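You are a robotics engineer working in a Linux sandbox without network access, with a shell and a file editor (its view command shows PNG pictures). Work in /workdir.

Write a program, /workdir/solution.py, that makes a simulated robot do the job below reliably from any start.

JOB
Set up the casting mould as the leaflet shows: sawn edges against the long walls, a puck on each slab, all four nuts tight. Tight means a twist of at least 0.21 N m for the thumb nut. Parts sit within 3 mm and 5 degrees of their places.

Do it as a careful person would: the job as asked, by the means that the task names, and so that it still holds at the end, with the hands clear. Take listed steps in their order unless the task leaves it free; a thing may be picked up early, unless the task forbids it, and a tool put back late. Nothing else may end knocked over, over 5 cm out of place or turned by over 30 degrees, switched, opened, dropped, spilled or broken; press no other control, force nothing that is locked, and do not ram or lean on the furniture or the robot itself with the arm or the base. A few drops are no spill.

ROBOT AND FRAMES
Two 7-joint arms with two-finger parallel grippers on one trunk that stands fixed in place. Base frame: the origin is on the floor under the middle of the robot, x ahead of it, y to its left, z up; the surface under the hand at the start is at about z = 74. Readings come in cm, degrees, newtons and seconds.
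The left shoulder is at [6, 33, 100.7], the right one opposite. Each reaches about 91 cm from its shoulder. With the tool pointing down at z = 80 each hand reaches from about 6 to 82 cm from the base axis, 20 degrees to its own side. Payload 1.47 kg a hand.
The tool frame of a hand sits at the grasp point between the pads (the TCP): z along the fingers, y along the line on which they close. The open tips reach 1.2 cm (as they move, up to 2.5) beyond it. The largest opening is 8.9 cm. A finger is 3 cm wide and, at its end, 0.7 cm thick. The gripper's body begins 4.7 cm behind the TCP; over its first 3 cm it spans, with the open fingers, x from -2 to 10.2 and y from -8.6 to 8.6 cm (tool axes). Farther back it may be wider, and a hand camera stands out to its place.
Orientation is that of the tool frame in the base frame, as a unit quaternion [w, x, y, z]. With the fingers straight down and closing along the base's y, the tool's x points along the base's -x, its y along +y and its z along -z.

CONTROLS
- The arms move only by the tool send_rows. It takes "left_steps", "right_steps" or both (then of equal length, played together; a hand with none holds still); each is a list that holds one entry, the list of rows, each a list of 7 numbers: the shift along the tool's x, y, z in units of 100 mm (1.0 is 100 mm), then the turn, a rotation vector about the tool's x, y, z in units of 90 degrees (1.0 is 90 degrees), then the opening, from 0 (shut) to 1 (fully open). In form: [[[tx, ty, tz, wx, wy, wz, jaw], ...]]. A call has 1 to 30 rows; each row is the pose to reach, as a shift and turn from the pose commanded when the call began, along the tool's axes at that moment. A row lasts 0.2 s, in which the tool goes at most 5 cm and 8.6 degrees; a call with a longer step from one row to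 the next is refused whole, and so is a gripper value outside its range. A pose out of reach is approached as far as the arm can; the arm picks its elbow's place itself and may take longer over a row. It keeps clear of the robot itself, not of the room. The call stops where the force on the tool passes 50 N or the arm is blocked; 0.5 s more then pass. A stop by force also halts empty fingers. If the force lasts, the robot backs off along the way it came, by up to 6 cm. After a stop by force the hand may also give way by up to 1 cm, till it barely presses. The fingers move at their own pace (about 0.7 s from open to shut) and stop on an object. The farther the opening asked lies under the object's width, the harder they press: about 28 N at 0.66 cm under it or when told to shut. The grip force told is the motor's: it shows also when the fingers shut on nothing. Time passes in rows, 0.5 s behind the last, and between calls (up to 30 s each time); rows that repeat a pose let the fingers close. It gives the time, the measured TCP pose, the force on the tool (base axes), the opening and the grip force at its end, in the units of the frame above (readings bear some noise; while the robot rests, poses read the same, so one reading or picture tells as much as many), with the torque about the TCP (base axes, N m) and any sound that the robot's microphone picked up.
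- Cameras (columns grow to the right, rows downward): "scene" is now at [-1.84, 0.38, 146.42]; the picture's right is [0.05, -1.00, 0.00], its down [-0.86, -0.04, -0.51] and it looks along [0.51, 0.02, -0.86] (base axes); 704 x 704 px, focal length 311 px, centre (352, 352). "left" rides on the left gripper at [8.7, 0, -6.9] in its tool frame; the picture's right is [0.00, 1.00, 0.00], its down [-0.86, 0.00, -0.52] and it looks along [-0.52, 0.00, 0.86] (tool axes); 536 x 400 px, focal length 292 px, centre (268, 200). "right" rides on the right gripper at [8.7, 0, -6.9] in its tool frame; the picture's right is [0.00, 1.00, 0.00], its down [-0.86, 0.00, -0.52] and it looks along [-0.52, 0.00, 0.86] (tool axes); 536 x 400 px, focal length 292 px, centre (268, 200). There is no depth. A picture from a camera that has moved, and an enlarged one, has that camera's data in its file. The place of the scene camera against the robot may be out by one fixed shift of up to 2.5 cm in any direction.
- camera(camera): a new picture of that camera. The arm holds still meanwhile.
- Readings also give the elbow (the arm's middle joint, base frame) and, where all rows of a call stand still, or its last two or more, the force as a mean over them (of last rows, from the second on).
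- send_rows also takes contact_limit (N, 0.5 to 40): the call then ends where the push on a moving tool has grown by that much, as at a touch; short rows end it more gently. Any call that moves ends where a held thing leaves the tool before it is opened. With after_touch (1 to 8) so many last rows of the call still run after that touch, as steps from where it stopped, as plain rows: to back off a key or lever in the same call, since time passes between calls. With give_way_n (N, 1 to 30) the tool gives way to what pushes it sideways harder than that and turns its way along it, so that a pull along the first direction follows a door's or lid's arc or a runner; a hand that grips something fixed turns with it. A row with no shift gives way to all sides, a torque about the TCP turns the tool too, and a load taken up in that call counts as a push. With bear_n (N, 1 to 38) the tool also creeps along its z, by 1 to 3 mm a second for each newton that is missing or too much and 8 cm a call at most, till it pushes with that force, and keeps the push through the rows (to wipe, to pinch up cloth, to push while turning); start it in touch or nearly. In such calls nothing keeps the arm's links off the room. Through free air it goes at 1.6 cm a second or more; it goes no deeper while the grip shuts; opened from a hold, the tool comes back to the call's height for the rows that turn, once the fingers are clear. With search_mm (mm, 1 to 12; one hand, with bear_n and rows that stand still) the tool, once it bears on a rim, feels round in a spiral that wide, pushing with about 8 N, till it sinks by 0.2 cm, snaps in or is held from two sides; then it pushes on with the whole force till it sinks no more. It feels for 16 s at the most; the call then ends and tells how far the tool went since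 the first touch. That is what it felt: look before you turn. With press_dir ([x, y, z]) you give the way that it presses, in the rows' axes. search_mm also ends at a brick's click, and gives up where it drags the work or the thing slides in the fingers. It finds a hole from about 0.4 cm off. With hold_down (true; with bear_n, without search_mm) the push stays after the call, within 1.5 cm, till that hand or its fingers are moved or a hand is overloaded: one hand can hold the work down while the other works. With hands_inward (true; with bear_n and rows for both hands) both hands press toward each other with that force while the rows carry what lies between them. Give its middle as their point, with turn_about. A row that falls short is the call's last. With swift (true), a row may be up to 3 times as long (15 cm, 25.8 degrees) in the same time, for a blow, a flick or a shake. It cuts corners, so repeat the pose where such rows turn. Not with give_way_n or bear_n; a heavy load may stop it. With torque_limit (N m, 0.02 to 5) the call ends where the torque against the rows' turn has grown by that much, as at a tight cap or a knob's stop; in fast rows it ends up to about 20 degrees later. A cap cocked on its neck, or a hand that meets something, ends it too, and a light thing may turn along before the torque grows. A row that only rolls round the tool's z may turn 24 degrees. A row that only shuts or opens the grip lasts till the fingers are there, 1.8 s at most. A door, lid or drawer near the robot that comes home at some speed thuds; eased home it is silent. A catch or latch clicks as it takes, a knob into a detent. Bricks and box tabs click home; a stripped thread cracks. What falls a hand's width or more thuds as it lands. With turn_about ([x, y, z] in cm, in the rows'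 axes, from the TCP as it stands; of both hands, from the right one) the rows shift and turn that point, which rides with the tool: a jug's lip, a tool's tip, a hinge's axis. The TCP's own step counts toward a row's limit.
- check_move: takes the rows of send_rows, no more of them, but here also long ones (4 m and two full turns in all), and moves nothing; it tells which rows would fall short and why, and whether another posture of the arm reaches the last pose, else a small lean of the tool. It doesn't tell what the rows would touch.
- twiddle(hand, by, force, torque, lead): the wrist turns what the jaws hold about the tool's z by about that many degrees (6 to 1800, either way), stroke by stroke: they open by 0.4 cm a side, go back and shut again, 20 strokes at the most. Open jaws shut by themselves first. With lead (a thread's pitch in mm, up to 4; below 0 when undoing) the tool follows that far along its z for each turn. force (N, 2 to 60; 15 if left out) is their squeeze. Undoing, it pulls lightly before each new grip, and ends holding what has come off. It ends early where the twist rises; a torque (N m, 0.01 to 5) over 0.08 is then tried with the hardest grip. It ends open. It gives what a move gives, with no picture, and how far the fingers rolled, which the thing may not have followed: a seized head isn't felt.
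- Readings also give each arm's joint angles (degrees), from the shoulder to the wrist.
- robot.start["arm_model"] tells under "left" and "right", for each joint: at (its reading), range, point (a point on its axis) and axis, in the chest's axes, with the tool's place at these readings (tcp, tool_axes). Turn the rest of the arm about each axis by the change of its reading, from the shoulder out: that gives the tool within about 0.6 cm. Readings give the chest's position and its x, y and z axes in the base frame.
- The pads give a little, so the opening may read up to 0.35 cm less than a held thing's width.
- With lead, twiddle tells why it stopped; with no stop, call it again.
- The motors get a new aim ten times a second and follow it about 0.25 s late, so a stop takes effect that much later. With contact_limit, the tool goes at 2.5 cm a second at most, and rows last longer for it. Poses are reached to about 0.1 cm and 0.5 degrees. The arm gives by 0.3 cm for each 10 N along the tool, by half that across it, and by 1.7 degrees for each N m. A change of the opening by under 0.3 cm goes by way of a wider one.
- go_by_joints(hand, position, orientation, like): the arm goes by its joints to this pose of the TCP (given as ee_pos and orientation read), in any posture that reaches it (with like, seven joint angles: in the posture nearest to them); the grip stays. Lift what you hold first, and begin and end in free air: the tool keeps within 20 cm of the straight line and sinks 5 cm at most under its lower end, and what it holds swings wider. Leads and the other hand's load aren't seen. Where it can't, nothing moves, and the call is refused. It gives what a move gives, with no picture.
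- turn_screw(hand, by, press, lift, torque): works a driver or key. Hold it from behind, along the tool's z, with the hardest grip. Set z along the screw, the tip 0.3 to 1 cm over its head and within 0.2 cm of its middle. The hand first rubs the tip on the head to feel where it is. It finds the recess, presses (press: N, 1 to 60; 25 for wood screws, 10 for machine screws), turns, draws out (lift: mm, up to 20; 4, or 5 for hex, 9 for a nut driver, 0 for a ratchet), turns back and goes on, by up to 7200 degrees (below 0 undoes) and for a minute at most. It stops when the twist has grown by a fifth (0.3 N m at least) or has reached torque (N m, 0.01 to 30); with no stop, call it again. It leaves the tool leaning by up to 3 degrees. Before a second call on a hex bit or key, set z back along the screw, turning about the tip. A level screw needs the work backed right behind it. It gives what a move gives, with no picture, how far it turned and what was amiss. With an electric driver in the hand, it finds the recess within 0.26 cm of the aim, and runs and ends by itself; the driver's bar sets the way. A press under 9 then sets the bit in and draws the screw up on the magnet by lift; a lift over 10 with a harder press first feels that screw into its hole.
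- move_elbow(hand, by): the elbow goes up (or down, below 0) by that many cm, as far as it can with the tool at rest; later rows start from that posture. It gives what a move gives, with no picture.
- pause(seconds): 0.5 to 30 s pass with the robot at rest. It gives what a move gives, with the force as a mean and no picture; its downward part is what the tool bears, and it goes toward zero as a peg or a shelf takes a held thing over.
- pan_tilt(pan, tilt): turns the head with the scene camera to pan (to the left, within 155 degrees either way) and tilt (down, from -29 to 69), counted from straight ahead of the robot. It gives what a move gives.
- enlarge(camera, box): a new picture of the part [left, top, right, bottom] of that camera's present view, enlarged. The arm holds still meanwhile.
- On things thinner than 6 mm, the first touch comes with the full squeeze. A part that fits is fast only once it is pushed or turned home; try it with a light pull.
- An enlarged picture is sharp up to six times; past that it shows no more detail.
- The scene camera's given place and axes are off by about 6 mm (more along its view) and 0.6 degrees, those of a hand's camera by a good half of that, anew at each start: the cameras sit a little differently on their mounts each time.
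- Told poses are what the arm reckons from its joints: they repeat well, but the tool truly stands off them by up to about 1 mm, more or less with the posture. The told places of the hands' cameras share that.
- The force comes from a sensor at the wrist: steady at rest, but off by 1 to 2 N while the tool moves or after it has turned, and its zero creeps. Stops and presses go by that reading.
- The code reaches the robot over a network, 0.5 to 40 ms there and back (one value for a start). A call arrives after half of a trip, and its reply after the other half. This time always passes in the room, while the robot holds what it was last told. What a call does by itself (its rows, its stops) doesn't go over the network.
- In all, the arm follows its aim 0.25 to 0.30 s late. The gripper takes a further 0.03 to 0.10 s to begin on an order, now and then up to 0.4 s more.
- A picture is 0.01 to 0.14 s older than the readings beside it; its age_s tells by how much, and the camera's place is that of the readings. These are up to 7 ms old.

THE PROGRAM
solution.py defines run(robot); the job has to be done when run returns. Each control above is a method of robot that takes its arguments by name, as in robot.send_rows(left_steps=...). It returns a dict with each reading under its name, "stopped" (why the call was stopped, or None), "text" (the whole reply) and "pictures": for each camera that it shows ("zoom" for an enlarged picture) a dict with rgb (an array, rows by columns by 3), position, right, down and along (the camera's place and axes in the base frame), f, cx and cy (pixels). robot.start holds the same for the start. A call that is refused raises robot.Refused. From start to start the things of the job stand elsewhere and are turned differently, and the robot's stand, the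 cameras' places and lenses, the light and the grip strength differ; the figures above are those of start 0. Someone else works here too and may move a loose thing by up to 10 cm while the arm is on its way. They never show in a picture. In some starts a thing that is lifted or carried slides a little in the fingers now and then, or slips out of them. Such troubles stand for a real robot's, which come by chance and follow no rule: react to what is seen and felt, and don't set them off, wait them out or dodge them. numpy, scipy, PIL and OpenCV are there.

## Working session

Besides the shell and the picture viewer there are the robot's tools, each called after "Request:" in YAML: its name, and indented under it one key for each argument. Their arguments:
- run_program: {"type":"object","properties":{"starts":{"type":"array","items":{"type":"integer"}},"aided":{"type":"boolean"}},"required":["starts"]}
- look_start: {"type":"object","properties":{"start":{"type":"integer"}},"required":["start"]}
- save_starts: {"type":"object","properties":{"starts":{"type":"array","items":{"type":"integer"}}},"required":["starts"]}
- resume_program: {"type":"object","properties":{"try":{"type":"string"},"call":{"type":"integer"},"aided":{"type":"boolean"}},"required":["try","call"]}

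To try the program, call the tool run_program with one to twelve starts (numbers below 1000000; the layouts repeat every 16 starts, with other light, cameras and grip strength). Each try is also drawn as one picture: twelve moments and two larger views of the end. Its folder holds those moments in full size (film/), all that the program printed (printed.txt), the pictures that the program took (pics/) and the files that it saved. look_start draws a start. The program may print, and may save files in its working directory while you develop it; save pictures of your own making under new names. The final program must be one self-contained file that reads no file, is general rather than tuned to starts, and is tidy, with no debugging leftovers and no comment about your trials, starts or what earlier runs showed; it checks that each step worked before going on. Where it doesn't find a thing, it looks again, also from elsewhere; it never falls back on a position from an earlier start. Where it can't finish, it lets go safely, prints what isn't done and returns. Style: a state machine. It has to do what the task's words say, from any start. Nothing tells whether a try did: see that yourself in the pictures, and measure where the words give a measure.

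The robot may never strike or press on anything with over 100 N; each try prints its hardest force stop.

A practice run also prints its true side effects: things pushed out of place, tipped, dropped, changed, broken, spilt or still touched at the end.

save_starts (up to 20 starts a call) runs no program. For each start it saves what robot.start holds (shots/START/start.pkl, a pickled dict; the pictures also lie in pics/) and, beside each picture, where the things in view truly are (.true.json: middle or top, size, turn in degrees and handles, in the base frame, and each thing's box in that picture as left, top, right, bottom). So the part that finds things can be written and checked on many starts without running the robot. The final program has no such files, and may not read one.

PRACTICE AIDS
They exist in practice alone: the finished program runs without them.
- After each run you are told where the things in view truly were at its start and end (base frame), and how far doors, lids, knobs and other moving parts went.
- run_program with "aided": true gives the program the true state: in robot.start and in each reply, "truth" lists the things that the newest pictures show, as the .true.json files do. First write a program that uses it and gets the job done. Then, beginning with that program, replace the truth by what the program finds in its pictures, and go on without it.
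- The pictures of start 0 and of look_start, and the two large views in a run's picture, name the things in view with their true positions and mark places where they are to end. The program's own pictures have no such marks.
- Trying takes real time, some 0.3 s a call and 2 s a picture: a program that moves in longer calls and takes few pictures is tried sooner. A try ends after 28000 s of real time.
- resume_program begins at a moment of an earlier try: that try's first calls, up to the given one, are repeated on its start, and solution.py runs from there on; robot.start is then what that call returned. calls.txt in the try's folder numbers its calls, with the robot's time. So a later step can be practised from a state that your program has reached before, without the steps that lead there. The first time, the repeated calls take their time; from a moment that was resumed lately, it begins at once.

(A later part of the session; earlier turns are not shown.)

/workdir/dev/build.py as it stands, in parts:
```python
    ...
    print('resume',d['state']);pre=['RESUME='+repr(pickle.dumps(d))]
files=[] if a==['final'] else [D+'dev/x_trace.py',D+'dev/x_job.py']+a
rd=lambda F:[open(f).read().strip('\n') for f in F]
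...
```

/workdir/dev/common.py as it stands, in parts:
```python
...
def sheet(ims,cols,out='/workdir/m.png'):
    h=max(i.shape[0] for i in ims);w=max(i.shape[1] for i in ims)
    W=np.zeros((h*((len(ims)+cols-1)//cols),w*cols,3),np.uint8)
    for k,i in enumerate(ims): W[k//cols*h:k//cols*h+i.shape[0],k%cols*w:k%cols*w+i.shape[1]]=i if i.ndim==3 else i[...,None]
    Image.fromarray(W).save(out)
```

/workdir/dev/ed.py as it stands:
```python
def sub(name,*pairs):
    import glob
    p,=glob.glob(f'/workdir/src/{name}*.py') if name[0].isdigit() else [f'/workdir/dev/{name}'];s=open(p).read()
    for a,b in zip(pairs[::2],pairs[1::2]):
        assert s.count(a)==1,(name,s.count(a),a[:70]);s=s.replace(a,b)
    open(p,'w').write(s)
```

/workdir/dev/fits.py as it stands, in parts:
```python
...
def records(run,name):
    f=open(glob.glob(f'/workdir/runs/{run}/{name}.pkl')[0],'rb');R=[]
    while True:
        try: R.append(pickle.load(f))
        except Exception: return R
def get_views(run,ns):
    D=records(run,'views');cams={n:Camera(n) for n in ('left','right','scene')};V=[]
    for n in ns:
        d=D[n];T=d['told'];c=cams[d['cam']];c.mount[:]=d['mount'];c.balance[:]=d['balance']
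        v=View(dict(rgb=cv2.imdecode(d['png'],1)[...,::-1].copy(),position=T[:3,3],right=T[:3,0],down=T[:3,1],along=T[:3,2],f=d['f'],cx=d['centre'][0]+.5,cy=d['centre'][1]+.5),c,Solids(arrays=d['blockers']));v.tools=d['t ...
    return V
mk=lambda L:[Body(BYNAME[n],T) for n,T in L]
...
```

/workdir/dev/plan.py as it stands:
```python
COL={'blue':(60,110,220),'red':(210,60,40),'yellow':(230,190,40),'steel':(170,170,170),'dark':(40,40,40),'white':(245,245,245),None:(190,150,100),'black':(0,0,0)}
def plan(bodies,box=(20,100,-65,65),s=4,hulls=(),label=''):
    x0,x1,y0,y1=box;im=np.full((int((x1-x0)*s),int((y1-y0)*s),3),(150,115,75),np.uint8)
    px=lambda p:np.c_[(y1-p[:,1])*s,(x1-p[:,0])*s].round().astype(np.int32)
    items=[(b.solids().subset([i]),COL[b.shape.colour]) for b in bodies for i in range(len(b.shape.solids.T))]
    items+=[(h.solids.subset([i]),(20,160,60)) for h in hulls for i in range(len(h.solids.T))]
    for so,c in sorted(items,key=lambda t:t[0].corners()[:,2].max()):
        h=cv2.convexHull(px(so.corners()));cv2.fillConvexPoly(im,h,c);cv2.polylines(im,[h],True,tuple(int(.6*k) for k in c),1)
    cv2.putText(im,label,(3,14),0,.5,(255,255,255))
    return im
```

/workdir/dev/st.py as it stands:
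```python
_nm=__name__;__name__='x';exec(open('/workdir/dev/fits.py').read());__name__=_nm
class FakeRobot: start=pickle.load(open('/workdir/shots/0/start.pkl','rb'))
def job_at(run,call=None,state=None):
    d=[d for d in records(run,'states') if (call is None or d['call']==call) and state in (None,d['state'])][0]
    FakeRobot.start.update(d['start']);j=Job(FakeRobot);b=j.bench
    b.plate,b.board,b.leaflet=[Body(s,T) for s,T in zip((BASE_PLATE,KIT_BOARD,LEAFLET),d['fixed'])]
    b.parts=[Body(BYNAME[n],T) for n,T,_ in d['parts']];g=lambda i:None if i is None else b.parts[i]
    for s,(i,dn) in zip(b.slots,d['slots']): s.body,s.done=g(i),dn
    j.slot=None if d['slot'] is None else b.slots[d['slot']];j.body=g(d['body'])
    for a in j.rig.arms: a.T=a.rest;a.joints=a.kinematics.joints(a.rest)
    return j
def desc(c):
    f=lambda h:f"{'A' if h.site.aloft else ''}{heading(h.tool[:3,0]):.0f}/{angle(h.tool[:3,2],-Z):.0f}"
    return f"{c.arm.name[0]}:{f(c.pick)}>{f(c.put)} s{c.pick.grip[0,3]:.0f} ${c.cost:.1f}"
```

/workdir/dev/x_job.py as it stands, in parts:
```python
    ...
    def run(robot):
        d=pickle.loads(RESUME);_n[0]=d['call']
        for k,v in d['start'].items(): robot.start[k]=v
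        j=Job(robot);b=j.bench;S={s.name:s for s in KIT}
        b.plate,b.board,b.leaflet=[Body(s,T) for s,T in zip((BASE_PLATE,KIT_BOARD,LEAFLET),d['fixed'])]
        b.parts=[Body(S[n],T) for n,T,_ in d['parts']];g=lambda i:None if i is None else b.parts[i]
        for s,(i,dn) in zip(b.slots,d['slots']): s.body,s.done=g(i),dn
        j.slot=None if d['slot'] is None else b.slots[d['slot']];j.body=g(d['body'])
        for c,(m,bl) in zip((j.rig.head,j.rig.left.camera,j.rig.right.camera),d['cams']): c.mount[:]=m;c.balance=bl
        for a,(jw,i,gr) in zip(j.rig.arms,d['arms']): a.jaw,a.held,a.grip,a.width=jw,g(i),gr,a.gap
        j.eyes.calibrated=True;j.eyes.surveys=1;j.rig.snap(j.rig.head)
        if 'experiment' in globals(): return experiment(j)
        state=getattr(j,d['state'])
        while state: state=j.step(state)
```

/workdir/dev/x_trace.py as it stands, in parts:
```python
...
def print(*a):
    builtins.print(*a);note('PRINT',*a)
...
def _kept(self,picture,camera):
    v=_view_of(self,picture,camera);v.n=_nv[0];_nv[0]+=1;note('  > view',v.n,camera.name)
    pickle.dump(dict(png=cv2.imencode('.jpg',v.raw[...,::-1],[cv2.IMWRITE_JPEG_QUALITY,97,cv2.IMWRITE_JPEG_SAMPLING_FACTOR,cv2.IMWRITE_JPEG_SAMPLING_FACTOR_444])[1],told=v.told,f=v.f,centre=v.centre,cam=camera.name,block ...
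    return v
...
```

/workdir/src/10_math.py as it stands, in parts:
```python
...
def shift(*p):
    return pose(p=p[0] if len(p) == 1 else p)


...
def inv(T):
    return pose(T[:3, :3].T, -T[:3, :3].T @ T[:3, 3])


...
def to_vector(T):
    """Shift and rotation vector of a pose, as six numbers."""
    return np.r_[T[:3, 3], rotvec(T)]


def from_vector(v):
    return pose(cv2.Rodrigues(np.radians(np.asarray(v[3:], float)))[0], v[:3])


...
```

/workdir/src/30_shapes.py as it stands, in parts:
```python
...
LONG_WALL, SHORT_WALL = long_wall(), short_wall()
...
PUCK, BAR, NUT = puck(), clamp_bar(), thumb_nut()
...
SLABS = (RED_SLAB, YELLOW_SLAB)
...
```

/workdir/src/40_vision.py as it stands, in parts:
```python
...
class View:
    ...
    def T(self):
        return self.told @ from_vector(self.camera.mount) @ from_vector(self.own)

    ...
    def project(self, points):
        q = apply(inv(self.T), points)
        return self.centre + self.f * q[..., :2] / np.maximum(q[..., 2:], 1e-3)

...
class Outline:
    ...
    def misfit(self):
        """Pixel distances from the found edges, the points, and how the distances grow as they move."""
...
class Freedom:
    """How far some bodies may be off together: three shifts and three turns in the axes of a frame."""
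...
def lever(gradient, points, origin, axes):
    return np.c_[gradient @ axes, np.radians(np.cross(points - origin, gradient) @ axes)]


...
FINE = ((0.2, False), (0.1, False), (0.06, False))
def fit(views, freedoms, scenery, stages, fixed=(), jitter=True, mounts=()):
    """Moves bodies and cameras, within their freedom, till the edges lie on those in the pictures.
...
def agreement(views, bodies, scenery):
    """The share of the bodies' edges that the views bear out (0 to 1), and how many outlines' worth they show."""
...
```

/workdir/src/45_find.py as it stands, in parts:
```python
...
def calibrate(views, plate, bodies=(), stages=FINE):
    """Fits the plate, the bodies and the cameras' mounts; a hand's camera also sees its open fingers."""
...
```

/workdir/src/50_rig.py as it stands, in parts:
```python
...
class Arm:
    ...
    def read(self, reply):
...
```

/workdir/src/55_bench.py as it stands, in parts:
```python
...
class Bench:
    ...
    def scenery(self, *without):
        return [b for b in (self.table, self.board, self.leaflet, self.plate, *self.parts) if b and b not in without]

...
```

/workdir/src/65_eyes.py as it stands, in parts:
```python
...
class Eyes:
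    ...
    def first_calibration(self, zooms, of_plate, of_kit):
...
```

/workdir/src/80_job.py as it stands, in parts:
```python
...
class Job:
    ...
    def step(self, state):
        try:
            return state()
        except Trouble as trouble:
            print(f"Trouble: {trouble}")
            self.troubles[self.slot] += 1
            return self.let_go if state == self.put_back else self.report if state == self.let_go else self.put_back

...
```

View /workdir/m.png

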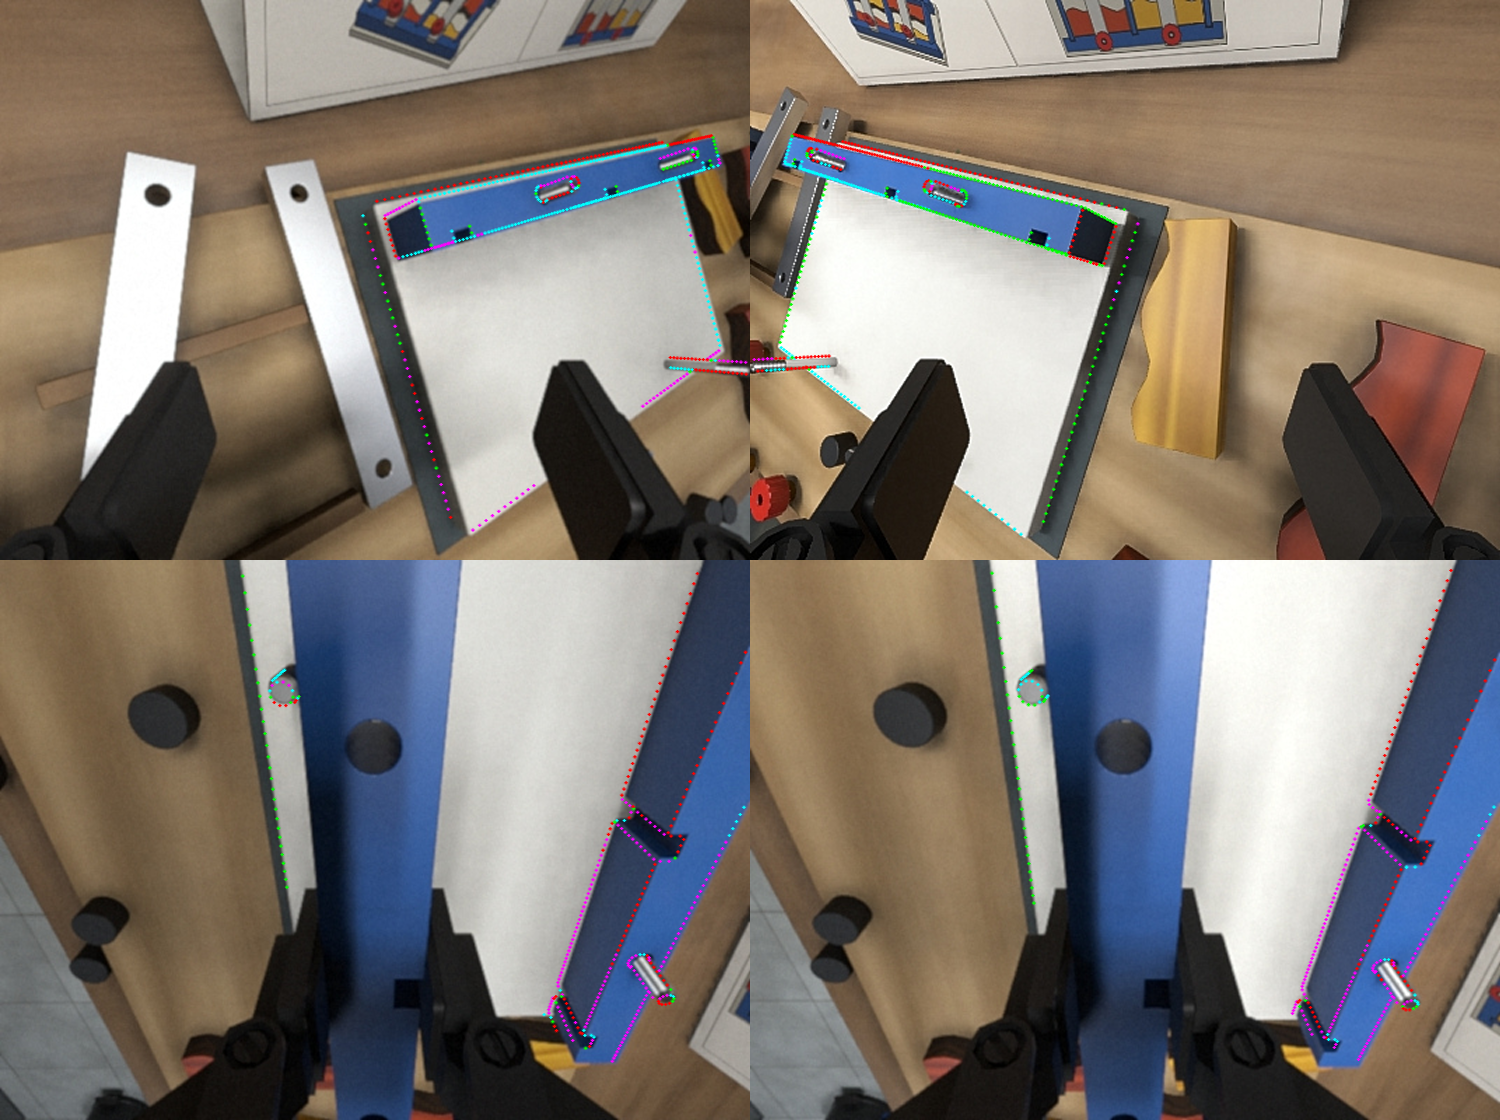

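```bash
cd /workdir/dev && export OMP_NUM_THREADS=1 OPENBLAS_NUM_THREADS=1; cat > t35.py <<'E'
exec(open('/workdir/dev/st.py').read())
def survey_views(run):
    r=records(run,'fits')[0];n0=r['views'][0];V=get_views(run,range(n0,r['views'][-1]+1))
    return V,[v for v in V if v.n in r['views'][1:]]
if __name__=='__main__':
  for run in sys.argv[1:]:
    V,PV=survey_views(run);j=job_at(run,state='choose');b=j.bench;cams={v.camera.name:v.camera for v in V}
    def show(t): print(t,cams['left'].mount.round(2),cams['right'].mount.round(2),to_vector(b.plate.T).round(2)[[0,1,2,5]],'%.3f'%agreement(V[3:],[b.plate]+marks,b.scenery())[0],flush=True)
    marks=[x for x in b.parts if x.shape in (LONG_WALL,BAR)+SLABS]
    show(run)
    for k in range(3):
        calibrate(V,b.plate,marks,FINE);show('fine')
    print(np.array([v.own for v in V[3:9]]).round(2))
    for v in V: v.own[:]=0
    cams['left'].mount+=[.22,0,0,0,-.77,0];show('alt')
    for k in range(2):
        calibrate(V,b.plate,marks,FINE);show('fine')
    print(np.array([v.own for v in V[3:9]]).round(2))
E
time python3 t35.py 014_start7
```

```text
014_start7 [0. 0. 0. 0. 0. 0.] [0. 0. 0. 0. 0. 0.] [70.96 -3.   77.1   0.02] 0.399
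fine [0.   0.03 0.48 0.   0.09 0.08] [-0.09  0.05  0.36  0.28  0.   -0.66] [70.94 -2.99 77.1   0.07] 0.841
fine [-0.02  0.03  0.47 -0.    0.18  0.07] [-0.09  0.05  0.36  0.26  0.   -0.66] [70.94 -2.99 77.1   0.07] 0.848
fine [-0.02  0.03  0.47 -0.01  0.19  0.07] [-0.09  0.05  0.36  0.26  0.01 -0.66] [70.94 -2.99 77.1   0.06] 0.848
[[ 0.03 -0.    0.03  0.02 -0.02  0.19]
 [-0.05 -0.03 -0.04 -0.03 -0.01  0.  ]
 [-0.02 -0.04 -0.09  0.11  0.04 -0.04]
 [ 0.04  0.03  0.05  0.01  0.1  -0.05]
 [-0.03  0.    0.   -0.   -0.04 -0.13]
 [ 0.03  0.06  0.15 -0.09 -0.04  0.03]]
alt [ 0.2   0.03  0.47 -0.01 -0.58  0.07] [-0.09  0.05  0.36  0.26  0.01 -0.66] [70.94 -2.99 77.1   0.06] 0.557
fine [ 0.05  0.04  0.47  0.05 -0.08  0.15] [-0.08  0.04  0.36  0.23 -0.01 -0.65] [70.95 -2.99 77.09  0.04] 0.808
fine [-0.01  0.04  0.47  0.01  0.15  0.08] [-0.09  0.04  0.36  0.23  0.   -0.66] [70.94 -3.   77.1   0.06] 0.845
[[ 0.03 -0.01  0.04  0.01 -0.06  0.18]
 [-0.05 -0.01 -0.01 -0.05 -0.03  0.01]
 [-0.03 -0.04 -0.08  0.1   0.04 -0.05]
 [ 0.05  0.03  0.07 -0.    0.08 -0.05]
 [-0.04 -0.01 -0.   -0.03  0.01 -0.14]
 [ 0.03  0.1   0.17 -0.01 -0.03  0.05]]
real	0m7.560s
user	0m7.429s
sys	0m0.124s
```

```bash
cd /workdir/dev && export OMP_NUM_THREADS=1 OPENBLAS_NUM_THREADS=1; cat > t36.py <<'E'
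exec(open('/workdir/dev/st.py').read())
# linearised fit of lens terms on all hand views of the mould
for run in sys.argv[1:]:
    R=[r for r in records(run,'fits') if r['bodies'][0][0]=='base plate']
    D=records(run,'views');ns=sorted({n for r in R for n in r['views'] if D[n]['cam']!='scene'})[:30];VV={v.n:v for v in get_views(run,ns)}
    for cam in('left','right'):
        H=np.zeros((10,10));g=np.zeros(10);k=0
        for r in R:
            for n in r['views']:
                if n not in VV or VV[n].camera.name!=cam: continue
                v=VV[n];v.camera.mount[:]=r['cams'][cam][0];B=mk(r['bodies']);S=B+mk(r['scenery']);v.jitter=3*v.camera.jitter
                O=fit([v],[Freedom(b,[.05,.05,.001,.001,.001,.3]) for b in B[1:]],S,((.3,False),)+FINE[:2],B);k+=1
                A=np.zeros((16,16));a=np.zeros(16)
                for o in O:
                    miss,pts,grad=o.misfit();noise=np.hypot(.25,.01*o.scale);w=o.found*o.share/noise**2/(1+(miss/1.5)**2)**2
                    L=-lever(grad,pts,v.T[:3,3],v.T[:3,:3]);d=o.pixels-v.centre;rad=np.sum(d*o.normal,1)
                    J=np.c_[L,rad/100,rad*np.sum(d*d,1)/v.f**2/100,o.normal,L];miss=miss-L@v.own
                    A+=J.T@(J*w[:,None]);a-=J.T@(w*miss)
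                A[10:,10:]+=np.diag(1/(1.5*v.camera.jitter)**2);K=A[:10,10:]@np.linalg.inv(A[10:,10:]);H+=A[:10,:10]-K@A[10:,:10];g+=a[:10]-K@a[10:]
        H+=np.diag(1/np.array([.3]*6+[2,2,3,3])**2);x=np.linalg.solve(H,g)
        print(run,cam,v.f,k,x[:6].round(2),'f%% k1%% cx cy',x[6:].round(2),'+-',np.sqrt(np.diag(np.linalg.inv(H)))[6:].round(2))
E
python3 t36.py 014_start{0,7,12,13}
```

```text
014_start0 left 292.0 15 [ 0.    0.02 -0.05 -0.01 -0.01  0.  ] f%% k1%% cx cy [ 0.31  0.01 -0.17  0.35] +- [0.06 0.04 0.09 0.12]
014_start0 right 292.0 15 [-0.   -0.01 -0.1  -0.05  0.03  0.02] f%% k1%% cx cy [0.41 0.06 0.14 0.53] +- [0.06 0.04 0.1  0.12]
014_start7 left 292.0 16 [ 0.06  0.06 -0.19  0.   -0.17 -0.1 ] f%% k1%% cx cy [1.03 0.04 0.04 0.65] +- [0.07 0.04 0.14 0.13]
014_start7 right 292.0 10 [-0.   -0.05 -0.19  0.02 -0.1  -0.15] f%% k1%% cx cy [ 0.67  0.1  -0.14 -0.66] +- [0.12 0.08 0.22 0.19]
014_start12 left 292.0 10 [ 0.02 -0.02 -0.22  0.23 -0.1   0.01] f%% k1%% cx cy [ 0.91  0.16 -0.5  -1.32] +- [0.11 0.08 0.21 0.22]
014_start12 right 292.0 12 [ 0.02 -0.02 -0.04  0.04 -0.01  0.03] f%% k1%% cx cy [ 0.19  0.04  0.02 -0.23] +- [0.07 0.05 0.14 0.15]
014_start13 left 292.0 23 [-0.01 -0.01 -0.09 -0.14  0.08 -0.02] f%% k1%% cx cy [0.57 0.1  0.3  0.67] +- [0.05 0.04 0.09 0.11]
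014_start13 right 292.0 7 [-0.    0.04 -0.12 -0.03 -0.12  0.02] f%% k1%% cx cy [ 0.59  0.15 -0.58  0.87] +- [0.09 0.05 0.18 0.19]
```

```bash
cd /workdir/dev && export OMP_NUM_THREADS=1 OPENBLAS_NUM_THREADS=1; sed -n 75,92p ../src/45_find.py; python3 - <<'E'
from ed import sub
sub('40','''    """What has been learnt about a camera: how it sits on its mount, and its colour cast."""
''','''    """What has been learnt about a camera: its colour cast, and how it differs from what is told of it.

    `mount` holds three shifts, three turns, and the changes of focal length and centre in hundredths of the former.
    """
''','''name, np.zeros(6), np.ones(3, np.float32)''','''name, np.zeros(9), np.ones(3, np.float32)''',
'''np.array([2.0] * 3 + [0.8] * 3 if name == "scene" else [0.4] * 3 + [0.5] * 3)''','''np.r_[np.repeat((2.0, 0.8) if name == "scene" else (0.3, 0.4), 3), 0.8, 0.3, 0.3]''',
'''self.f, self.centre = picture["f"]''','''self.told_f, self.told_centre = picture["f"]''',
'''    @property
    def T(self):
        return self.told @ from_vector(self.camera.mount) @''','''    f = property(lambda self: self.told_f * (1 + self.camera.mount[6] / 100))
    centre = property(lambda self: self.told_centre + self.told_f * self.camera.mount[7:] / 100)

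    @property
    def T(self):
        return self.told @ from_vector(self.camera.mount[:6]) @''',
'''                eye = o.view.T
                for owner in (o.view, o.view.camera):
                    if owner in column:
                        owners.append(owner)
                        levers.append(-lever(gradient, points, eye[:3, 3], eye[:3, :3]))
                if owners:
                    J, at = np.hstack(levers), np.concatenate([column[w] + np.arange(6) for w in owners])
''','''                eye = o.view.T
                lens = np.c_[np.sum((o.pixels - o.view.centre) * o.normal, 1), o.view.f * o.normal] / 100
                for owner in (o.view, o.view.camera):
                    if owner in columns:
                        owners.append(owner)
                        levers.append(np.c_[-lever(gradient, points, eye[:3, 3], eye[:3, :3]), lens][:, :len(columns[owner])])
                if owners:
                    J, at = np.hstack(levers), np.concatenate([columns[owner] for owner in owners])
''','''    column = {owner: 6 * k for k, (owner, _, _) in enumerate(blocks)}
''','''    ends = np.cumsum([len(value) for _, value, _ in blocks])
    columns = {owner: np.arange(end - len(value), end) for (owner, value, _), end in zip(blocks, ends)}
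''','''            for (_, value, _), step in zip(blocks, np.linalg.solve(system, pull).reshape(-1, 6)):
                value += step
''','''            step = np.linalg.solve(system, pull)
            for owner, value, _ in blocks:
                value += step[columns[owner]]
''','''    for f, doubt in zip(freedoms, np.sqrt(np.diag(np.linalg.inv(system))).reshape(-1, 6)):
        f.doubt = doubt
''','','''        self.doubt = self.spread
''','','''    outlines, system = [], np.diag(prior)
''','''    outlines = []
''')
E
grep -n "\.doubt\|\.mount\b" ../src/* | grep -v "^../src/40"; sed -i 's/c.mount\[:\]=d\[.mount.\]/c.mount[:len(d["mount"])]=d["mount"]/' fits.py; grep -n "mount" env.py
cat > t35.py <<'E'
exec(open('/workdir/dev/st.py').read())
from multiprocessing import Pool
C={0:(51,-3),1:(76,7),3:(76,7),8:(76,7),2:(71,7),4:(71,7),5:(71,-3),7:(71,-3),6:(76,2),9:(76,-3),15:(76,-3),10:(71,-8),11:(71,2),12:(66,-8),13:(66,12),14:(66,-3)}
def recal(run):
    r=records(run,'fits')[0];n0=r['views'][0];V=get_views(run,range(n0,r['views'][-1]+2));LZ=V.pop();PV=[v for v in V if v.n in r['views'][1:]]
    j=job_at(run,state='survey');j.eyes.zoom_on=lambda *a:LZ;j.eyes.surveys=1
    j.eyes.first_calibration(V[:3],PV,[v for v in V[3:] if v not in PV]);return j,V,{v.camera.name:v.camera for v in V}
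def one(run):
    j,V,cams=recal(run);k=int(run.split('start')[1])%16;P=shift(*C[k],77.1)
    out=f"{run} {cams['left'].mount.round(2)} {cams['right'].mount.round(2)} {cams['scene'].mount[6:].round(2)} {to_vector(inv(P)@j.bench.plate.T).round(2)}\n  "
    for r in [r for r in records(run,'fits') if r['bodies'][0][0]=='base plate'][1:13]:
        W=get_views(run,r['views']);B=mk(r['bodies']);S=B+mk(r['scenery'])
        for v in W: v.camera=cams[v.camera.name]
        play=[Freedom(b,[.05,.05,.001,.001,.001,.3]) for b in B[1:]];M=P@inv(B[0].T)
        for b in B: b.T=M@b.T
        fit(W,[Freedom(B,[.3,.3,.001,.001,.001,1])]+play,S,FINE,jitter=False)
        out+=' %.0f,%.0f,%.0f(%.0f)'%(*(100*to_vector(inv(P)@B[0].T)[[0,1,5]]),100*agreement(W,B,S)[0])
    print(out,flush=True)
if __name__=='__main__': Pool(2).map(one,sys.argv[1:])
E
time python3 t35.py 014_start{0,1,2,4,7,11,12,13}
```

```text
def align_head(view, seen_at, plate, board):
    """Shifts the head's camera so that the plate, which it saw at `seen_at`, comes to where the hands saw it."""
    head, tries = view.camera, []
    for slip in np.arange(-2.0, 2.1, 0.67):
        head.mount[:] = np.r_[(plate.p - seen_at + slip * X) @ view.told[:3, :3], 0, 0, 0]
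        outlines = fit([view], [], [plate], ((0.5, False), (0.3, False)) + FINE, [plate, board], False, [head])
        tries.append((sum(o.matched(0.06) for o in outlines), head.mount.copy()))
    head.mount[:] = max(tries, key=lambda pair: pair[0])[1]


def silhouettes(view, bodies):
    """An image that holds, for each pixel, the number of the last of the bodies to cover it (0: none)."""
    image, eye = np.zeros(view.size[::-1], np.float32), inv(view.T)
    for number, body in enumerate(bodies, 1):
        corners = apply(body.T, body.shape.corners[:8] if body.shape is BASE_PLATE else body.shape.corners)
        if apply(eye, corners)[:, 2].min() > 0.5:
            outline = cv2.convexHull(view.project(corners).round().astype(np.int32))
            cv2.fillConvexPoly(image, outline, number)
../src/45_find.py:69:            if not camera.mount.any():
../src/45_find.py:79:        head.mount[:] = np.r_[(plate.p - seen_at + slip * X) @ view.told[:3, :3], 0, 0, 0]
../src/45_find.py:81:        tries.append((sum(o.matched(0.06) for o in outlines), head.mount.copy()))
../src/45_find.py:82:    head.mount[:] = max(tries, key=lambda pair: pair[0])[1]
21:        if learnt: c.mount[:]=d['mount'];c.balance[:]=d['balance']
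35:    for n,(m,b) in C.items(): cams[n].mount[:]=m;cams[n].balance=bmultiprocessing.pool.RemoteTraceback: 
"""
Traceback (most recent call last):
  File "/workdir/dev/t35.py", line 9, in one
    j,V,cams=recal(run);k=int(run.split('start')[1])%16;P=shift(*C[k],77.1)
             ~~~~~^^^^^
  File "/workdir/dev/t35.py", line 7, in recal
    j.eyes.first_calibration(V[:3],PV,[v for v in V[3:] if v not in PV]);return j,V,{v.camera.name:v.camera for v in V}
    ~~~~~~~~~~~~~~~~~~~~~~~~^^^^^^^^^^^^^^^^^^^^^^^^^^^^^^^^^^^^^^^^^^^^
  File "/workdir/src/65_eyes.py", line 75, in first_calibration
    align_head(zooms[0], seen_at, plate, bench.board)
    ~~~~~~~~~~^^^^^^^^^^^^^^^^^^^^^^^^^^^^^^^^^^^^^^^
  File "/workdir/src/45_find.py", line 79, in align_head
    head.mount[:] = np.r_[(plate.p - seen_at + slip * X) @ view.told[:3, :3], 0, 0, 0]
    ~~~~~~~~~~^^^
ValueError: could not broadcast input array from shape (6,) into shape (9,)
"""

The above exception was the direct cause of the following exception:

Traceback (most recent call last):
  File "/workdir/dev/t35.py", line 19, in <module>
    if __name__=='__main__': Pool(2).map(one,sys.argv[1:])
                             ~~~~~~~~~~~^^^^^^^^^^^^^^^^^^
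ValueError: could not broadcast input array from shape (6,) into shape (9,)

real	0m4.506s
user	0m7.548s
sys	0m0.303s
```

```bash
cd /workdir/dev && export OMP_NUM_THREADS=1 OPENBLAS_NUM_THREADS=1; python3 - <<'E'
from ed import sub
sub('45','@ view.told[:3, :3], 0, 0, 0]','@ view.told[:3, :3], np.zeros(6)]')
sub('x_trace.py','f=v.f,centre=v.centre','f=v.told_f,centre=v.told_centre')
sub('x_job.py','c.mount[:]=m','c.mount[:len(m)]=m')
sub('env.py',"c.mount[:]=d['mount']","c.mount[:6]=d['mount'][:6]","cams[n].mount[:]=m","cams[n].mount[:len(m)]=m")
E
time python3 t35.py 014_start{0,1,2,4,7,11,12,13} 2>&1 | sed -E 's/ +/ /g'
```

```text
014_start1 [-0.13 0.41 0.27 0.01 0.19 0.3 0.75 0.13 -0.35] [ 0.18 0.29 -0.21 -0.01 0.11 -0.06 0.59 0.08 -0.05] [ 0.05 0.2 -0.04] [-0.03 0.04 -0.05 -0. -0. 0.06]
 -6,5,7(88) -0,6,4(81) -1,4,10(79) -2,5,9(83) 2,3,12(88) -1,4,17(82) -7,4,2(95) -4,6,18(93) -4,6,7(94) -3,6,-2(95) 1,6,14(90) -1,9,-7(84)
014_start0 [-0.06 0.08 -0.15 0.09 -0.05 -0.04 0.48 0.16 -0.1 ] [ 0.1 0.15 0.15 0.46 -0.07 0.15 0.1 0.15 0.18] [ 0.13 0.15 -0.03] [-0. 0.07 -0.02 0. -0.02 0.02]
 7,7,0(95) 9,9,3(84) 7,6,5(94) 4,4,1(92) 1,2,1(94) -0,5,0(96) -1,1,6(90) 0,0,15(91) -3,2,10(91) -2,7,4(87) 5,7,9(91) 7,7,-5(92)
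014_start2 [ 0.1 -0.08 -0.37 0.28 -0.3 -0.06 0.63 0.06 -0.11] [ 0.27 0.32 -0.29 -0.19 0.04 -0.04 0.54 0.16 0.04] [0.18 0.05 0.01] [-0.05 0.07 -0.05 -0. 0. 0.11]
 -5,6,-1(89) -4,6,6(81) -4,17,11(83) -2,16,17(88) -3,5,13(79) -5,6,25(94) 1,8,23(93) -2,5,4(84) -3,5,10(96) -3,1,15(93)
014_start4 [ 0.1 0.36 0.38 0.32 0.06 -0.12 0.49 0.25 -0.07] [-0.15 0.05 0.31 -0.13 -0.23 0.51 0.39 0.12 0.13] [ 0.19 0.04 -0.13] [ 0. 0.04 -0.03 -0.01 -0.01 0.03]
 -1,0,3(82) 3,6,-3(85) -2,3,15(90) -1,10,9(88) -3,2,10(95) 0,3,0(95) -4,3,-0(96) -3,3,2(95) 1,5,4(95) 0,4,-8(91) -2,3,-5(92) -5,1,-2(87)
014_start7 [-0. 0.04 0.31 0.28 0.16 0.09 1.28 0.04 -0.41] [-0.07 0.04 0.31 0.38 0.04 -0.63 0.39 0.2 -0.28] [-0.29 0.26 0.06] [-0.04 0. -0.05 -0.01 0.01 0.01]
 -9,4,8(84) -12,3,18(77) 2,11,17(88) 2,9,24(85) 2,10,29(85) -2,-0,-1(84) -3,-2,2(77) 3,8,19(89) -1,9,12(92) -8,-5,12(89) -10,-4,21(93) -1,5,12(88)
014_start11 [-0.1 0.45 0.36 -0.14 0.15 0.27 0.92 0.15 -0.4 ] [-0.13 0.08 -0.61 -0.16 -0.34 -0.05 0.02 0.09 -0.01] [ 0.09 0.08 -0.09] [-0.04 0.04 -0.03 0. -0. 0.01]
 -2,3,-6(86) -2,2,-1(69) 2,5,22(91) -1,4,18(91) -4,3,-11(92) -2,2,4(91) -4,4,1(84) -7,0,-5(95) -2,2,0(93) -6,4,4(85)
014_start13 [ 0.07 -0.21 -0.37 0.25 0.29 -0.16 0.54 0.15 -0.13] [-0.09 0.25 -0.01 0.31 -0.17 0.11 0.28 0.17 -0. ] [-0.06 0.04 -0.02] [-0.02 0. -0.01 0.02 -0.01 0. ]
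 2,-2,6(87) 1,-0,-3(70) -6,-5,-1(85) -4,-3,-4(86) -7,3,-3(87) -4,0,8(94) -6,-0,-4(93) -3,-0,6(92) -0,-1,-0(95) 0,1,-1(91) -4,-6,-12(91) -5,-4,-10(93)
014_start12 [ 0.06 0.2 -0.39 -0.08 0.1 0.12 0.51 -0.01 -0.28] [ 0.15 0.43 0.18 0.01 -0.26 -0.16 0.33 0.14 -0.06] [-0.05 -0.56 0.08] [-0.02 0.04 -0.02 0. -0.01 0. ]
 -3,1,6(93) -8,8,4(71) 3,5,7(93) 4,3,10(92) -4,5,-6(96) -2,3,-5(86) -1,3,5(75) -3,3,17(67) -1,2,2(94) -3,2,2(93)
real	0m44.551s
user	1m19.805s
sys	0m1.965s
```

```bash
cd /workdir && t(){ W=135 dev/tr $1 $2 $3 | grep -v "STATE\|view\|base plate" | sed 's/stopped in row/STOP/; s/(.*//'; echo; }; t 014_start1 231 237; t 014_start1 291 306; t 014_start4 249 277 | grep "L[34]\|track"; cat src/60_plan.py | sed -n 1,150p
```

```text
#231 440s track yellow slab 1 v [51] 0.78 d [-0.04 0.01 -0.02 0 0. -0.5 ]
#232 442s > l 2r p [75.25 17.65 86.53] f [0.2 -0.2 0 ] t [0.02 0.02 -0.02] gap 0.0 19.7
#233 444s > l 7r p [72.3 14.11 84.7 ] f [0.2 -0.1 -0.2] t [0. 0.02 -0.01] gap 0.0 19.6
#234 448s > l 15r L4.0 p [72.2 14.1 80.38] f [0.2 0.2 0.3] t [-0.01 0.03 -0.02] gap 0.0 19.1
#235 450s > l 14r L4 p [74.1 14.08 80.42] f [-0.3 0.4 0.9] t [0. -0.03 0 ] gap 0.0 19.0 STOP 9 
#236 452s > l 30r L3 p [74.42 14.17 80.39] f [0.3 -0.1 0.7] t [0.01 0 0.01] gap 0.0 19.2 STOP 7 
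#237 454s > l 9r p [73.94 14.05 86.66] f [0.1 0 0. ] t [0. 0.02 0 ] gap 0.0 19.0

#291 566s > l go_by_joints {'hand': 'left'} p [73.42 13.91 92.86] f [0.1 0.3 -0.1] t [-0.03 0.02 -0.01] gap 0.0 23.3
#292 568s > l 7r p [73.27 13.93 84.7 ] f [-0.6 0.1 -0.1] t [-0.03 -0.09 0.04] gap 0.0 22.9
#293 571s > l 15r L4.0 p [73.35 13.97 80.29] f [0.2 0 -0.4] t [-0.01 0.02 -0.01] gap 0.0 23.1
#294 574s > l 9r L4 p [76.04 13.94 80.4 ] f [-0.2 -0.3 2. ] t [0.01 -0.07 0.01] gap 0.0 22.7
#295 576s > l 14r L3 p [76.61 13.97 80.41] f [0.4 -0.4 3. ] t [-0.02 -0.02 -0.01] gap 0.0 22.8 STOP 10 
#296 578s > l 9r p [76.02 13.92 86.69] f [0.2 -0.4 0.3] t [0.07 0.03 0.01] gap 0.0 22.5
#297 580s > l 2r p [76.04 13.9 86.69] f [0. 0.2 0 ] t [-0.02 0 0.01] gap 8.89 0.1
#298 580s track yellow slab 1 v [68] 0.62 d [-0.67 -0.06 0 -0.01 -0.02 1.8 ]
#299 582s > l 2r p [76.04 13.9 86.69] f [0.2 -0.1 0.1] t [0.02 0.01 0 ] gap 0.0 23.0
#300 584s > l 6r p [75.19 13.99 84.72] f [0.4 -0.1 0 ] t [0.02 0.05 -0.01] gap 0.0 22.9
#301 588s > l 15r L4.0 p [75.28 13.99 80.35] f [0. 0.2 -0.1] t [-0.03 0 -0.01] gap 0.0 22.8
#302 589s > l 3r L4 p [76.09 14.08 80.35] f [-0.4 0.1 1.2] t [0.06 -0.06 0.03] gap 0.0 22.7
#303 591s > l 14r L3 p [76.49 14.04 80.22] f [-0.5 0.2 -0.1] t [-0.05 0.01 -0.01] gap 0.0 23.0 STOP 11 
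#304 594s > l 9r p [75.97 13.97 86.7 ] f [-0.1 0.1 -0.3] t [-0.02 -0.01 0 ] gap 0.0 22.8
#305 595s > l 2r p [75.97 13.98 86.68] f [0.2 0.2 0.2] t [-0.02 0.03 -0.01] gap 8.89 0.0
#306 595s track yellow slab 1 v [69] 0.67 d [0.04 -0.05 -0.03 -0.09 -0.02 -0.53]

#249 489s track red slab 1 v [53] 0.83 d [-0.03 -0.04 0 0 0 0.41]
#256 505s > l 15r L4.0 p [68.69 1.57 80.27] f [0.3 0.1 0 ] t [-0.02 0.04 -0.02] gap 0.0 23.0
#257 507s > l 8r L4 p [70.97 1.58 80.4 ] f [-1.6 -0.3 2.8] t [0.1 -0.11 0.03] gap 0.0 22.8
#258 510s > l 15r L3 p [71.63 1.53 80.41] f [0.9 0 2.1] t [-0.04 0.01 -0.02] gap 0.0 22.7 STOP 11 
#261 514s track red slab 1 v [54] 0.73 d [-0.64 0.09 -0.01 -0.02 -0.03 1.57]
#264 521s > l 15r L4.0 p [70.19 1.67 80.32] f [0.1 -0.1 -0.2] t [0. -0.01 0 ] gap 0.0 22.4
#265 523s > l 3r L4 p [71.09 1.66 80.38] f [0.5 -0.2 2.1] t [0.05 0.07 -0.02] gap 0.0 22.8
#266 525s > l 14r L3 p [71.31 1.63 80.38] f [-0.4 -0.2 0.9] t [0. -0.09 0.02] gap 0.0 22.5 STOP 7 
#269 529s track red slab 1 v [55] 0.81 d [-0.59 -0.04 -0.01 -0.02 -0.05 1.66]
#272 536s > l 15r L4.0 p [70.35 1.57 80.25] f [-0.3 -0.1 0.2] t [0.01 -0.04 0.01] gap 0.0 23.0
#273 538s > l 3r L4 p [70.99 1.54 80.36] f [-0.1 0.2 0.6] t [0. 0.02 -0.01] gap 0.0 22.8
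#274 541s > l 15r L3 p [71.91 1.6 80.41] f [-0.1 -0.3 0.9] t [0.04 -0.09 0.02] gap 0.0 22.8 STOP 15 
#277 545s track red slab 1 v [56] 0.73 d [-0.28 -0.01 -0.01 -0.02 -0.02 0.27]

# ---------------------------------------------------------------------------
# Planning how a part gets from where it lies to its place
# ---------------------------------------------------------------------------

STANDOFF = 7.0
LEAST_GAP = 0.1
EASY, AWKWARD = 3.5, 7.0
SPIN_STEP = 15


def grip_pose(width, lean, along, height):
    """The tool pose, facing +x, that has the finger tips at `along` and their lowest corner at `height`."""
    T, tip = tool_pose((0, 0, 0), 0, lean), tip_reach(width)
    touch, corner = apply(T, [(-np.sin(np.radians(lean)), 0, tip), (-np.sign(lean) * PAD_HALF_WIDTH, 0, tip)])
    return shift(along - touch[0], 0, height - corner[2]) @ T


def round_grips(shape):
    radius, top = shape.half[0], shape.half[2]
    barrel = np.linspace(KNOB_FOOT if shape is NUT else -top, top, 20)[:, None] * Z
    for lean, along, floor in itertools.product((-30, -15, 0, 15, 30, 38, 45, 52, 60), (0, 0.4, -0.4, 0.8, -0.8),
                                                (0.3, -0.3)):
        T = grip_pose(2 * radius, lean, along, floor - top)
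        x, _, z = apply(inv(T), barrel).T
        cover = np.mean((np.abs(x) < PAD_HALF_WIDTH - 0.2) & (z < tip_reach(2 * radius) - 0.1))
        if cover > 0.35 and (lean in (-30, -15, 45, 60) or (along, floor) == (0, 0.3)):
            yield T, 2 * radius, 3 * (1 - cover) ** 2 + abs(along) + ((lean - 15) / 40) ** 2
    for lean in (75, 90, 105):
        yield backed(tool_pose(barrel.mean(0), 0, lean), tip_reach(2 * radius) - 0.55), 2 * radius, 1.5


def long_grips(shape):
    length, slab = shape.half[0], shape in SLABS
    places = (0.5, -3.9, 3.0) if slab else np.array([0, 0.18, -0.18, 0.36, -0.36, 0.6, -0.6]) * length
    heft = {LONG_WALL: 0.09, BAR: 0.12, SHORT_WALL: 0.05}.get(shape, 0.2)
    taken = []
    for up, ahead in itertools.product((Z, -Z, Y, -Y), (X, -X)):
        frame = pose(np.column_stack([ahead, np.cross(up, ahead), up]))
        if any(np.allclose(flip @ frame, other, atol=1e-6) for flip in shape.flips for other in taken):
            continue
        taken.append(frame)
        height, width = 2 * abs(up @ shape.half), 2 * abs(frame[:3, 1] @ shape.half)
        floors = [height - 2.3] if height > 3 else [0.25, 0.75 if slab else height / 2]
        for lean, along, floor in itertools.product((0, 15, 28, 40, 50), places, floors):
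            span, middle = width, 0
            if slab and up[2]:
                edge = np.interp(along + np.linspace(-1.2, 1.2, 7), np.linspace(-length, length, len(LIVE_EDGE)), LIVE_EDGE)
                span, middle = edge.max() + shape.half[1], (edge.max() - shape.half[1]) / 2
            T = shift(along, middle, 0) @ frame @ grip_pose(span, lean, 0, floor - height / 2)
            if Hull(HAND_BODY).moved(T).gap(shape.hull) > 0.4:
                yield T, span, heft * along ** 2 + (lean / 45) ** 2 / (height - floor) + 0.5 / (height - floor)


class Grips:
    """The ways to hold a shape (tool poses in its frame), and the turns that leave it the same."""

    def __init__(self, shape):
        self.T, self.width, self.cost = map(np.array, zip(*(round_grips if shape.round else long_grips)(shape)))
        spins = range(0, 360, SPIN_STEP if shape.round else 360)
        self.flips = np.array([flip @ turn(Z, spin) for flip in shape.flips for spin in spins])


grips_for = functools.lru_cache(None)(Grips)


@dataclasses.dataclass
class Hold:
    """A hand on a part at a site."""
    arm: Arm
    site: object
    part: np.ndarray
    flip: np.ndarray
    grip: np.ndarray
    width: float
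    opening: float
    cost: float
    grip_number: int

    pose = property(lambda self: self.part @ self.flip)
    tool = property(lambda self: self.pose @ self.grip)


class Site:
    """Poses at which a part lies or may be put, and how well each hand can hold it there."""

    def __init__(self, shape, poses, obstacles, entry=1.0, costs=0.0, margins=(1.0, 0.6, 0.35), aloft=False):
        self.shape, self.grips, self.poses = shape, grips_for(shape), np.reshape(poses, (-1, 4, 4))
        self.obstacles, self.entry, self.margins, self.aloft = obstacles, entry, margins, aloft
        self.costs, self.origin, self.spins = np.broadcast_to(costs, len(self.poses)), None, 1
        for name in ("strains", "surroundings", "opening", "hold"):
            setattr(self, name, functools.lru_cache(None)(getattr(self, name)))

    def strains(self, arm):
        """Cost by pose, flip and grip, as far as the arm's reach goes; it may have to turn the part on from there."""
        tools = self.poses[:, None, None] @ (self.grips.flips[:, None] @ self.grips.T)
        steep = tools[..., 2, 2] < (0.1 if self.aloft else -0.35)
        usable = steep & (self.aloft | (np.abs(tools[..., 2, 1]) < (0.15 if self.shape.round else 0.8)))
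        strains = np.full(usable.shape, np.inf)
        strains[usable] = np.concatenate([arm.kinematics.strain(raised(some, self.entry / 2))
                                          for some in np.array_split(tools[usable], 1 + usable.sum() // 2000)])
        return np.max([np.roll(strains, k, 1) for k in range(self.spins)], 0) + self.costs[:, None, None]

    def surroundings(self, index):
        return self.obstacles.near(self.poses[index, :3, 3], self.shape.half[0] + 22)

    def opening(self, index, flip, grip):
        """How wide the hand can be opened there and what the lack of room costs, or None."""
        T, width = self.poses[index] @ self.grips.flips[flip] @ self.grips.T[grip], self.grips.width[grip]
        around = self.surroundings(index)
        if gripper(width).moved(T).gap(around, 0.2) < LEAST_GAP:
            return None
        for rank, margin in enumerate(self.margins):
            hand = gripper(width + 2 * margin + 0.2)
            if all(hand.moved(backed(T, d)).gap(around, 0.2) > LEAST_GAP for d in (0, 1.5, 4, STANDOFF)):
                level = unit(T[:3, 0] * [1, 1, 0])
                tight = any(hand.moved(shift(d * level) @ T).gap(around, 0.2) < LEAST_GAP for d in (0.4, -0.4))
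                cramped = Hull(HAND_BODY).moved(T).gap(around, 0.6) < 0.5
                return min(width + 2 * margin, FULL_GAP), 0.35 * rank ** 2 + 1.5 * tight + 1.5 * cramped
        return None

    def make_hold(self, arm, index, flip, grip):
        rooms = [self.opening(index, (flip - k) % len(self.grips.flips), grip) for k in range(self.spins)]
        if not all(rooms):
            return None
        opening, cost = min(rooms)
        return Hold(arm, self, self.poses[index], self.grips.flips[flip], self.grips.T[grip], self.grips.width[grip],
                    opening, cost + self.strains(arm)[index, flip, grip], grip)

    def hold(self, arm, grip, index=None):
        """The best hold with this grip, at one pose or at any, or None."""
        strains, best = self.strains(arm)[:, :, grip], None
        for i, flip in ranked(strains if index is None else strains[[index]]):
            i = i if index is None else index
            if best and best.cost <= strains[i, flip] + 0.05:
                break
            hold = self.make_hold(arm, i, flip, grip)
            best = hold if hold and (not best or hold.cost < best.cost) else best
        return best

    def hold_costs(self, arm):
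        holds = [self.hold(arm, grip) for grip in range(len(self.grips.T))]
        return np.array([hold.cost if hold else np.inf for hold in holds]) + self.grips.cost


def ranked(costs):
    """The indices of the finite costs, the least first."""
    order = np.argsort(costs, axis=None)[:np.isfinite(costs).sum()]
    return zip(*(axis.tolist() for axis in np.unravel_index(order, costs.shape)))
```

```bash
cd /workdir/dev && export OMP_NUM_THREADS=1 OPENBLAS_NUM_THREADS=1; cat > t37.py <<'E'
exec(open('/workdir/dev/st.py').read())
ims=[]
def crop(run,n,p,w):
    v,=get_views(run,[n]);c=v.project(np.array(p,float));size=440;s=size/2/w
    M=np.array([[s,0,size/2-s*c[0]],[0,s,size/2-s*c[1]]]);ims.append(cv2.warpAffine((255*(v.raw/255.)**.6).astype(np.uint8),M,(size,size),flags=cv2.INTER_CUBIC))
crop('014_start0',14,(38,-24.2,76.3),70);crop('014_start0',12,(38,-24.2,76.3),80);crop('014_start0',13,(36.9,-34.3,76.3),80)
crop('014_start1',52,(77.5,13.2,78),130);crop('014_start4',54,(74.5,.7,78),130);crop('014_start4',55,(74.5,.7,78),130)
sheet(ims,3)
E
python3 t37.py; grep "^#257 \|^#274 " ../runs/014_start4/trace.txt | cut -c1-200; sed -n '/^def tip_reach/,/^def finger_outline/p' ../src/30_shapes.py; grep -n "^HAND_BODY" -A8 ../src/30_shapes.py
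```

```text
#257 507s   > l 8r {'contact_limit': 4} p [70.97  1.58 80.4 ] z [ 0.12 -0.26 -0.96] f [-1.6 -0.3  2.8] t [ 0.1  -0.11  0.03] gap 0.0 22.8 q [  7  55  25  70 -12  46 -63]
#274 541s   > l 15r {'contact_limit': 3} p [71.91  1.6  80.41] z [ 0.12 -0.26 -0.96] f [-0.1 -0.3  0.9] t [ 0.04 -0.09  0.02] gap 0.0 22.8 q [  8  57  25  66 -12  48 -64] stopped in row 15 (left hand)
def tip_reach(gap):
    """How far the finger tips stand out beyond the TCP at this opening."""
    return np.sqrt(5.5 ** 2 - (gap / 2 - 0.894) ** 2) - 3.0


def fingers(gap):
    tip, inner, items = tip_reach(gap), gap / 2, []
    knee = [np.interp(gap, (0, 2.68, 4.88, 8.88), v) for v in ((4.7, 5.9, 6.8, 8.0), (-4.3, -4.8, -5.4, -6.8))]
    for s in (1, -1):
        items += [block(-PAD_HALF_WIDTH, PAD_HALF_WIDTH, s * inner, s * (inner + PAD_THICKNESS), tip - PAD_LENGTH, tip),
                  block(-0.8, 0.8, s * (inner + 0.3), s * (inner + 1.3), tip - 4.5, tip - 0.95),
                  block(-1.4, 1.4, s * (inner + 0.3), s * (inner + 1.7), tip - 5.5, tip - 3.8),
                  beam((0, s * (inner + 1.1), tip - 4.5), (0, s * knee[0], knee[1]), X, 0.9, 0.7),
                  beam((0, s * (inner + 1.0), tip - 4.5), (0, s * 2.0, -7.5), X, 1.4, 0.65),
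                  beam((0, s * knee[0], knee[1] + 0.3), (0, s * 3.5, -9.0), X, 0.8, 0.7)]
    return Solids(items)


def finger_outline(gap):
353:HAND_BODY = Solids([block(-2.0, 2.9, -5.1, 5.1, -8, -4.7), block(-2.6, 3.2, -5.1, 5.1, -11, -7),
354-                    block(-3.5, 3.7, -5.0, 5.0, -15, -10), block(-5.5, -2.5, -1.7, 1.7, -12, -8),
355-                    beam((3.5, 0, -12), (9, 0, -8.5), Y, 0.7, 0.6), beam((8.95, 0, -7.3), (10.0, 0, -9.1), Y, 1.3, 1.3),
356-                    cylinder(0, 0, 4.2, -22, -15), block(-1, 1, -5.4, 5.4, -17.5, -15)])
357-
358-
359-@functools.lru_cache(None)
360-def gripper_at(millimetres):
361-    return Hull(Solids.joined([fingers(millimetres / 10), HAND_BODY]))
```

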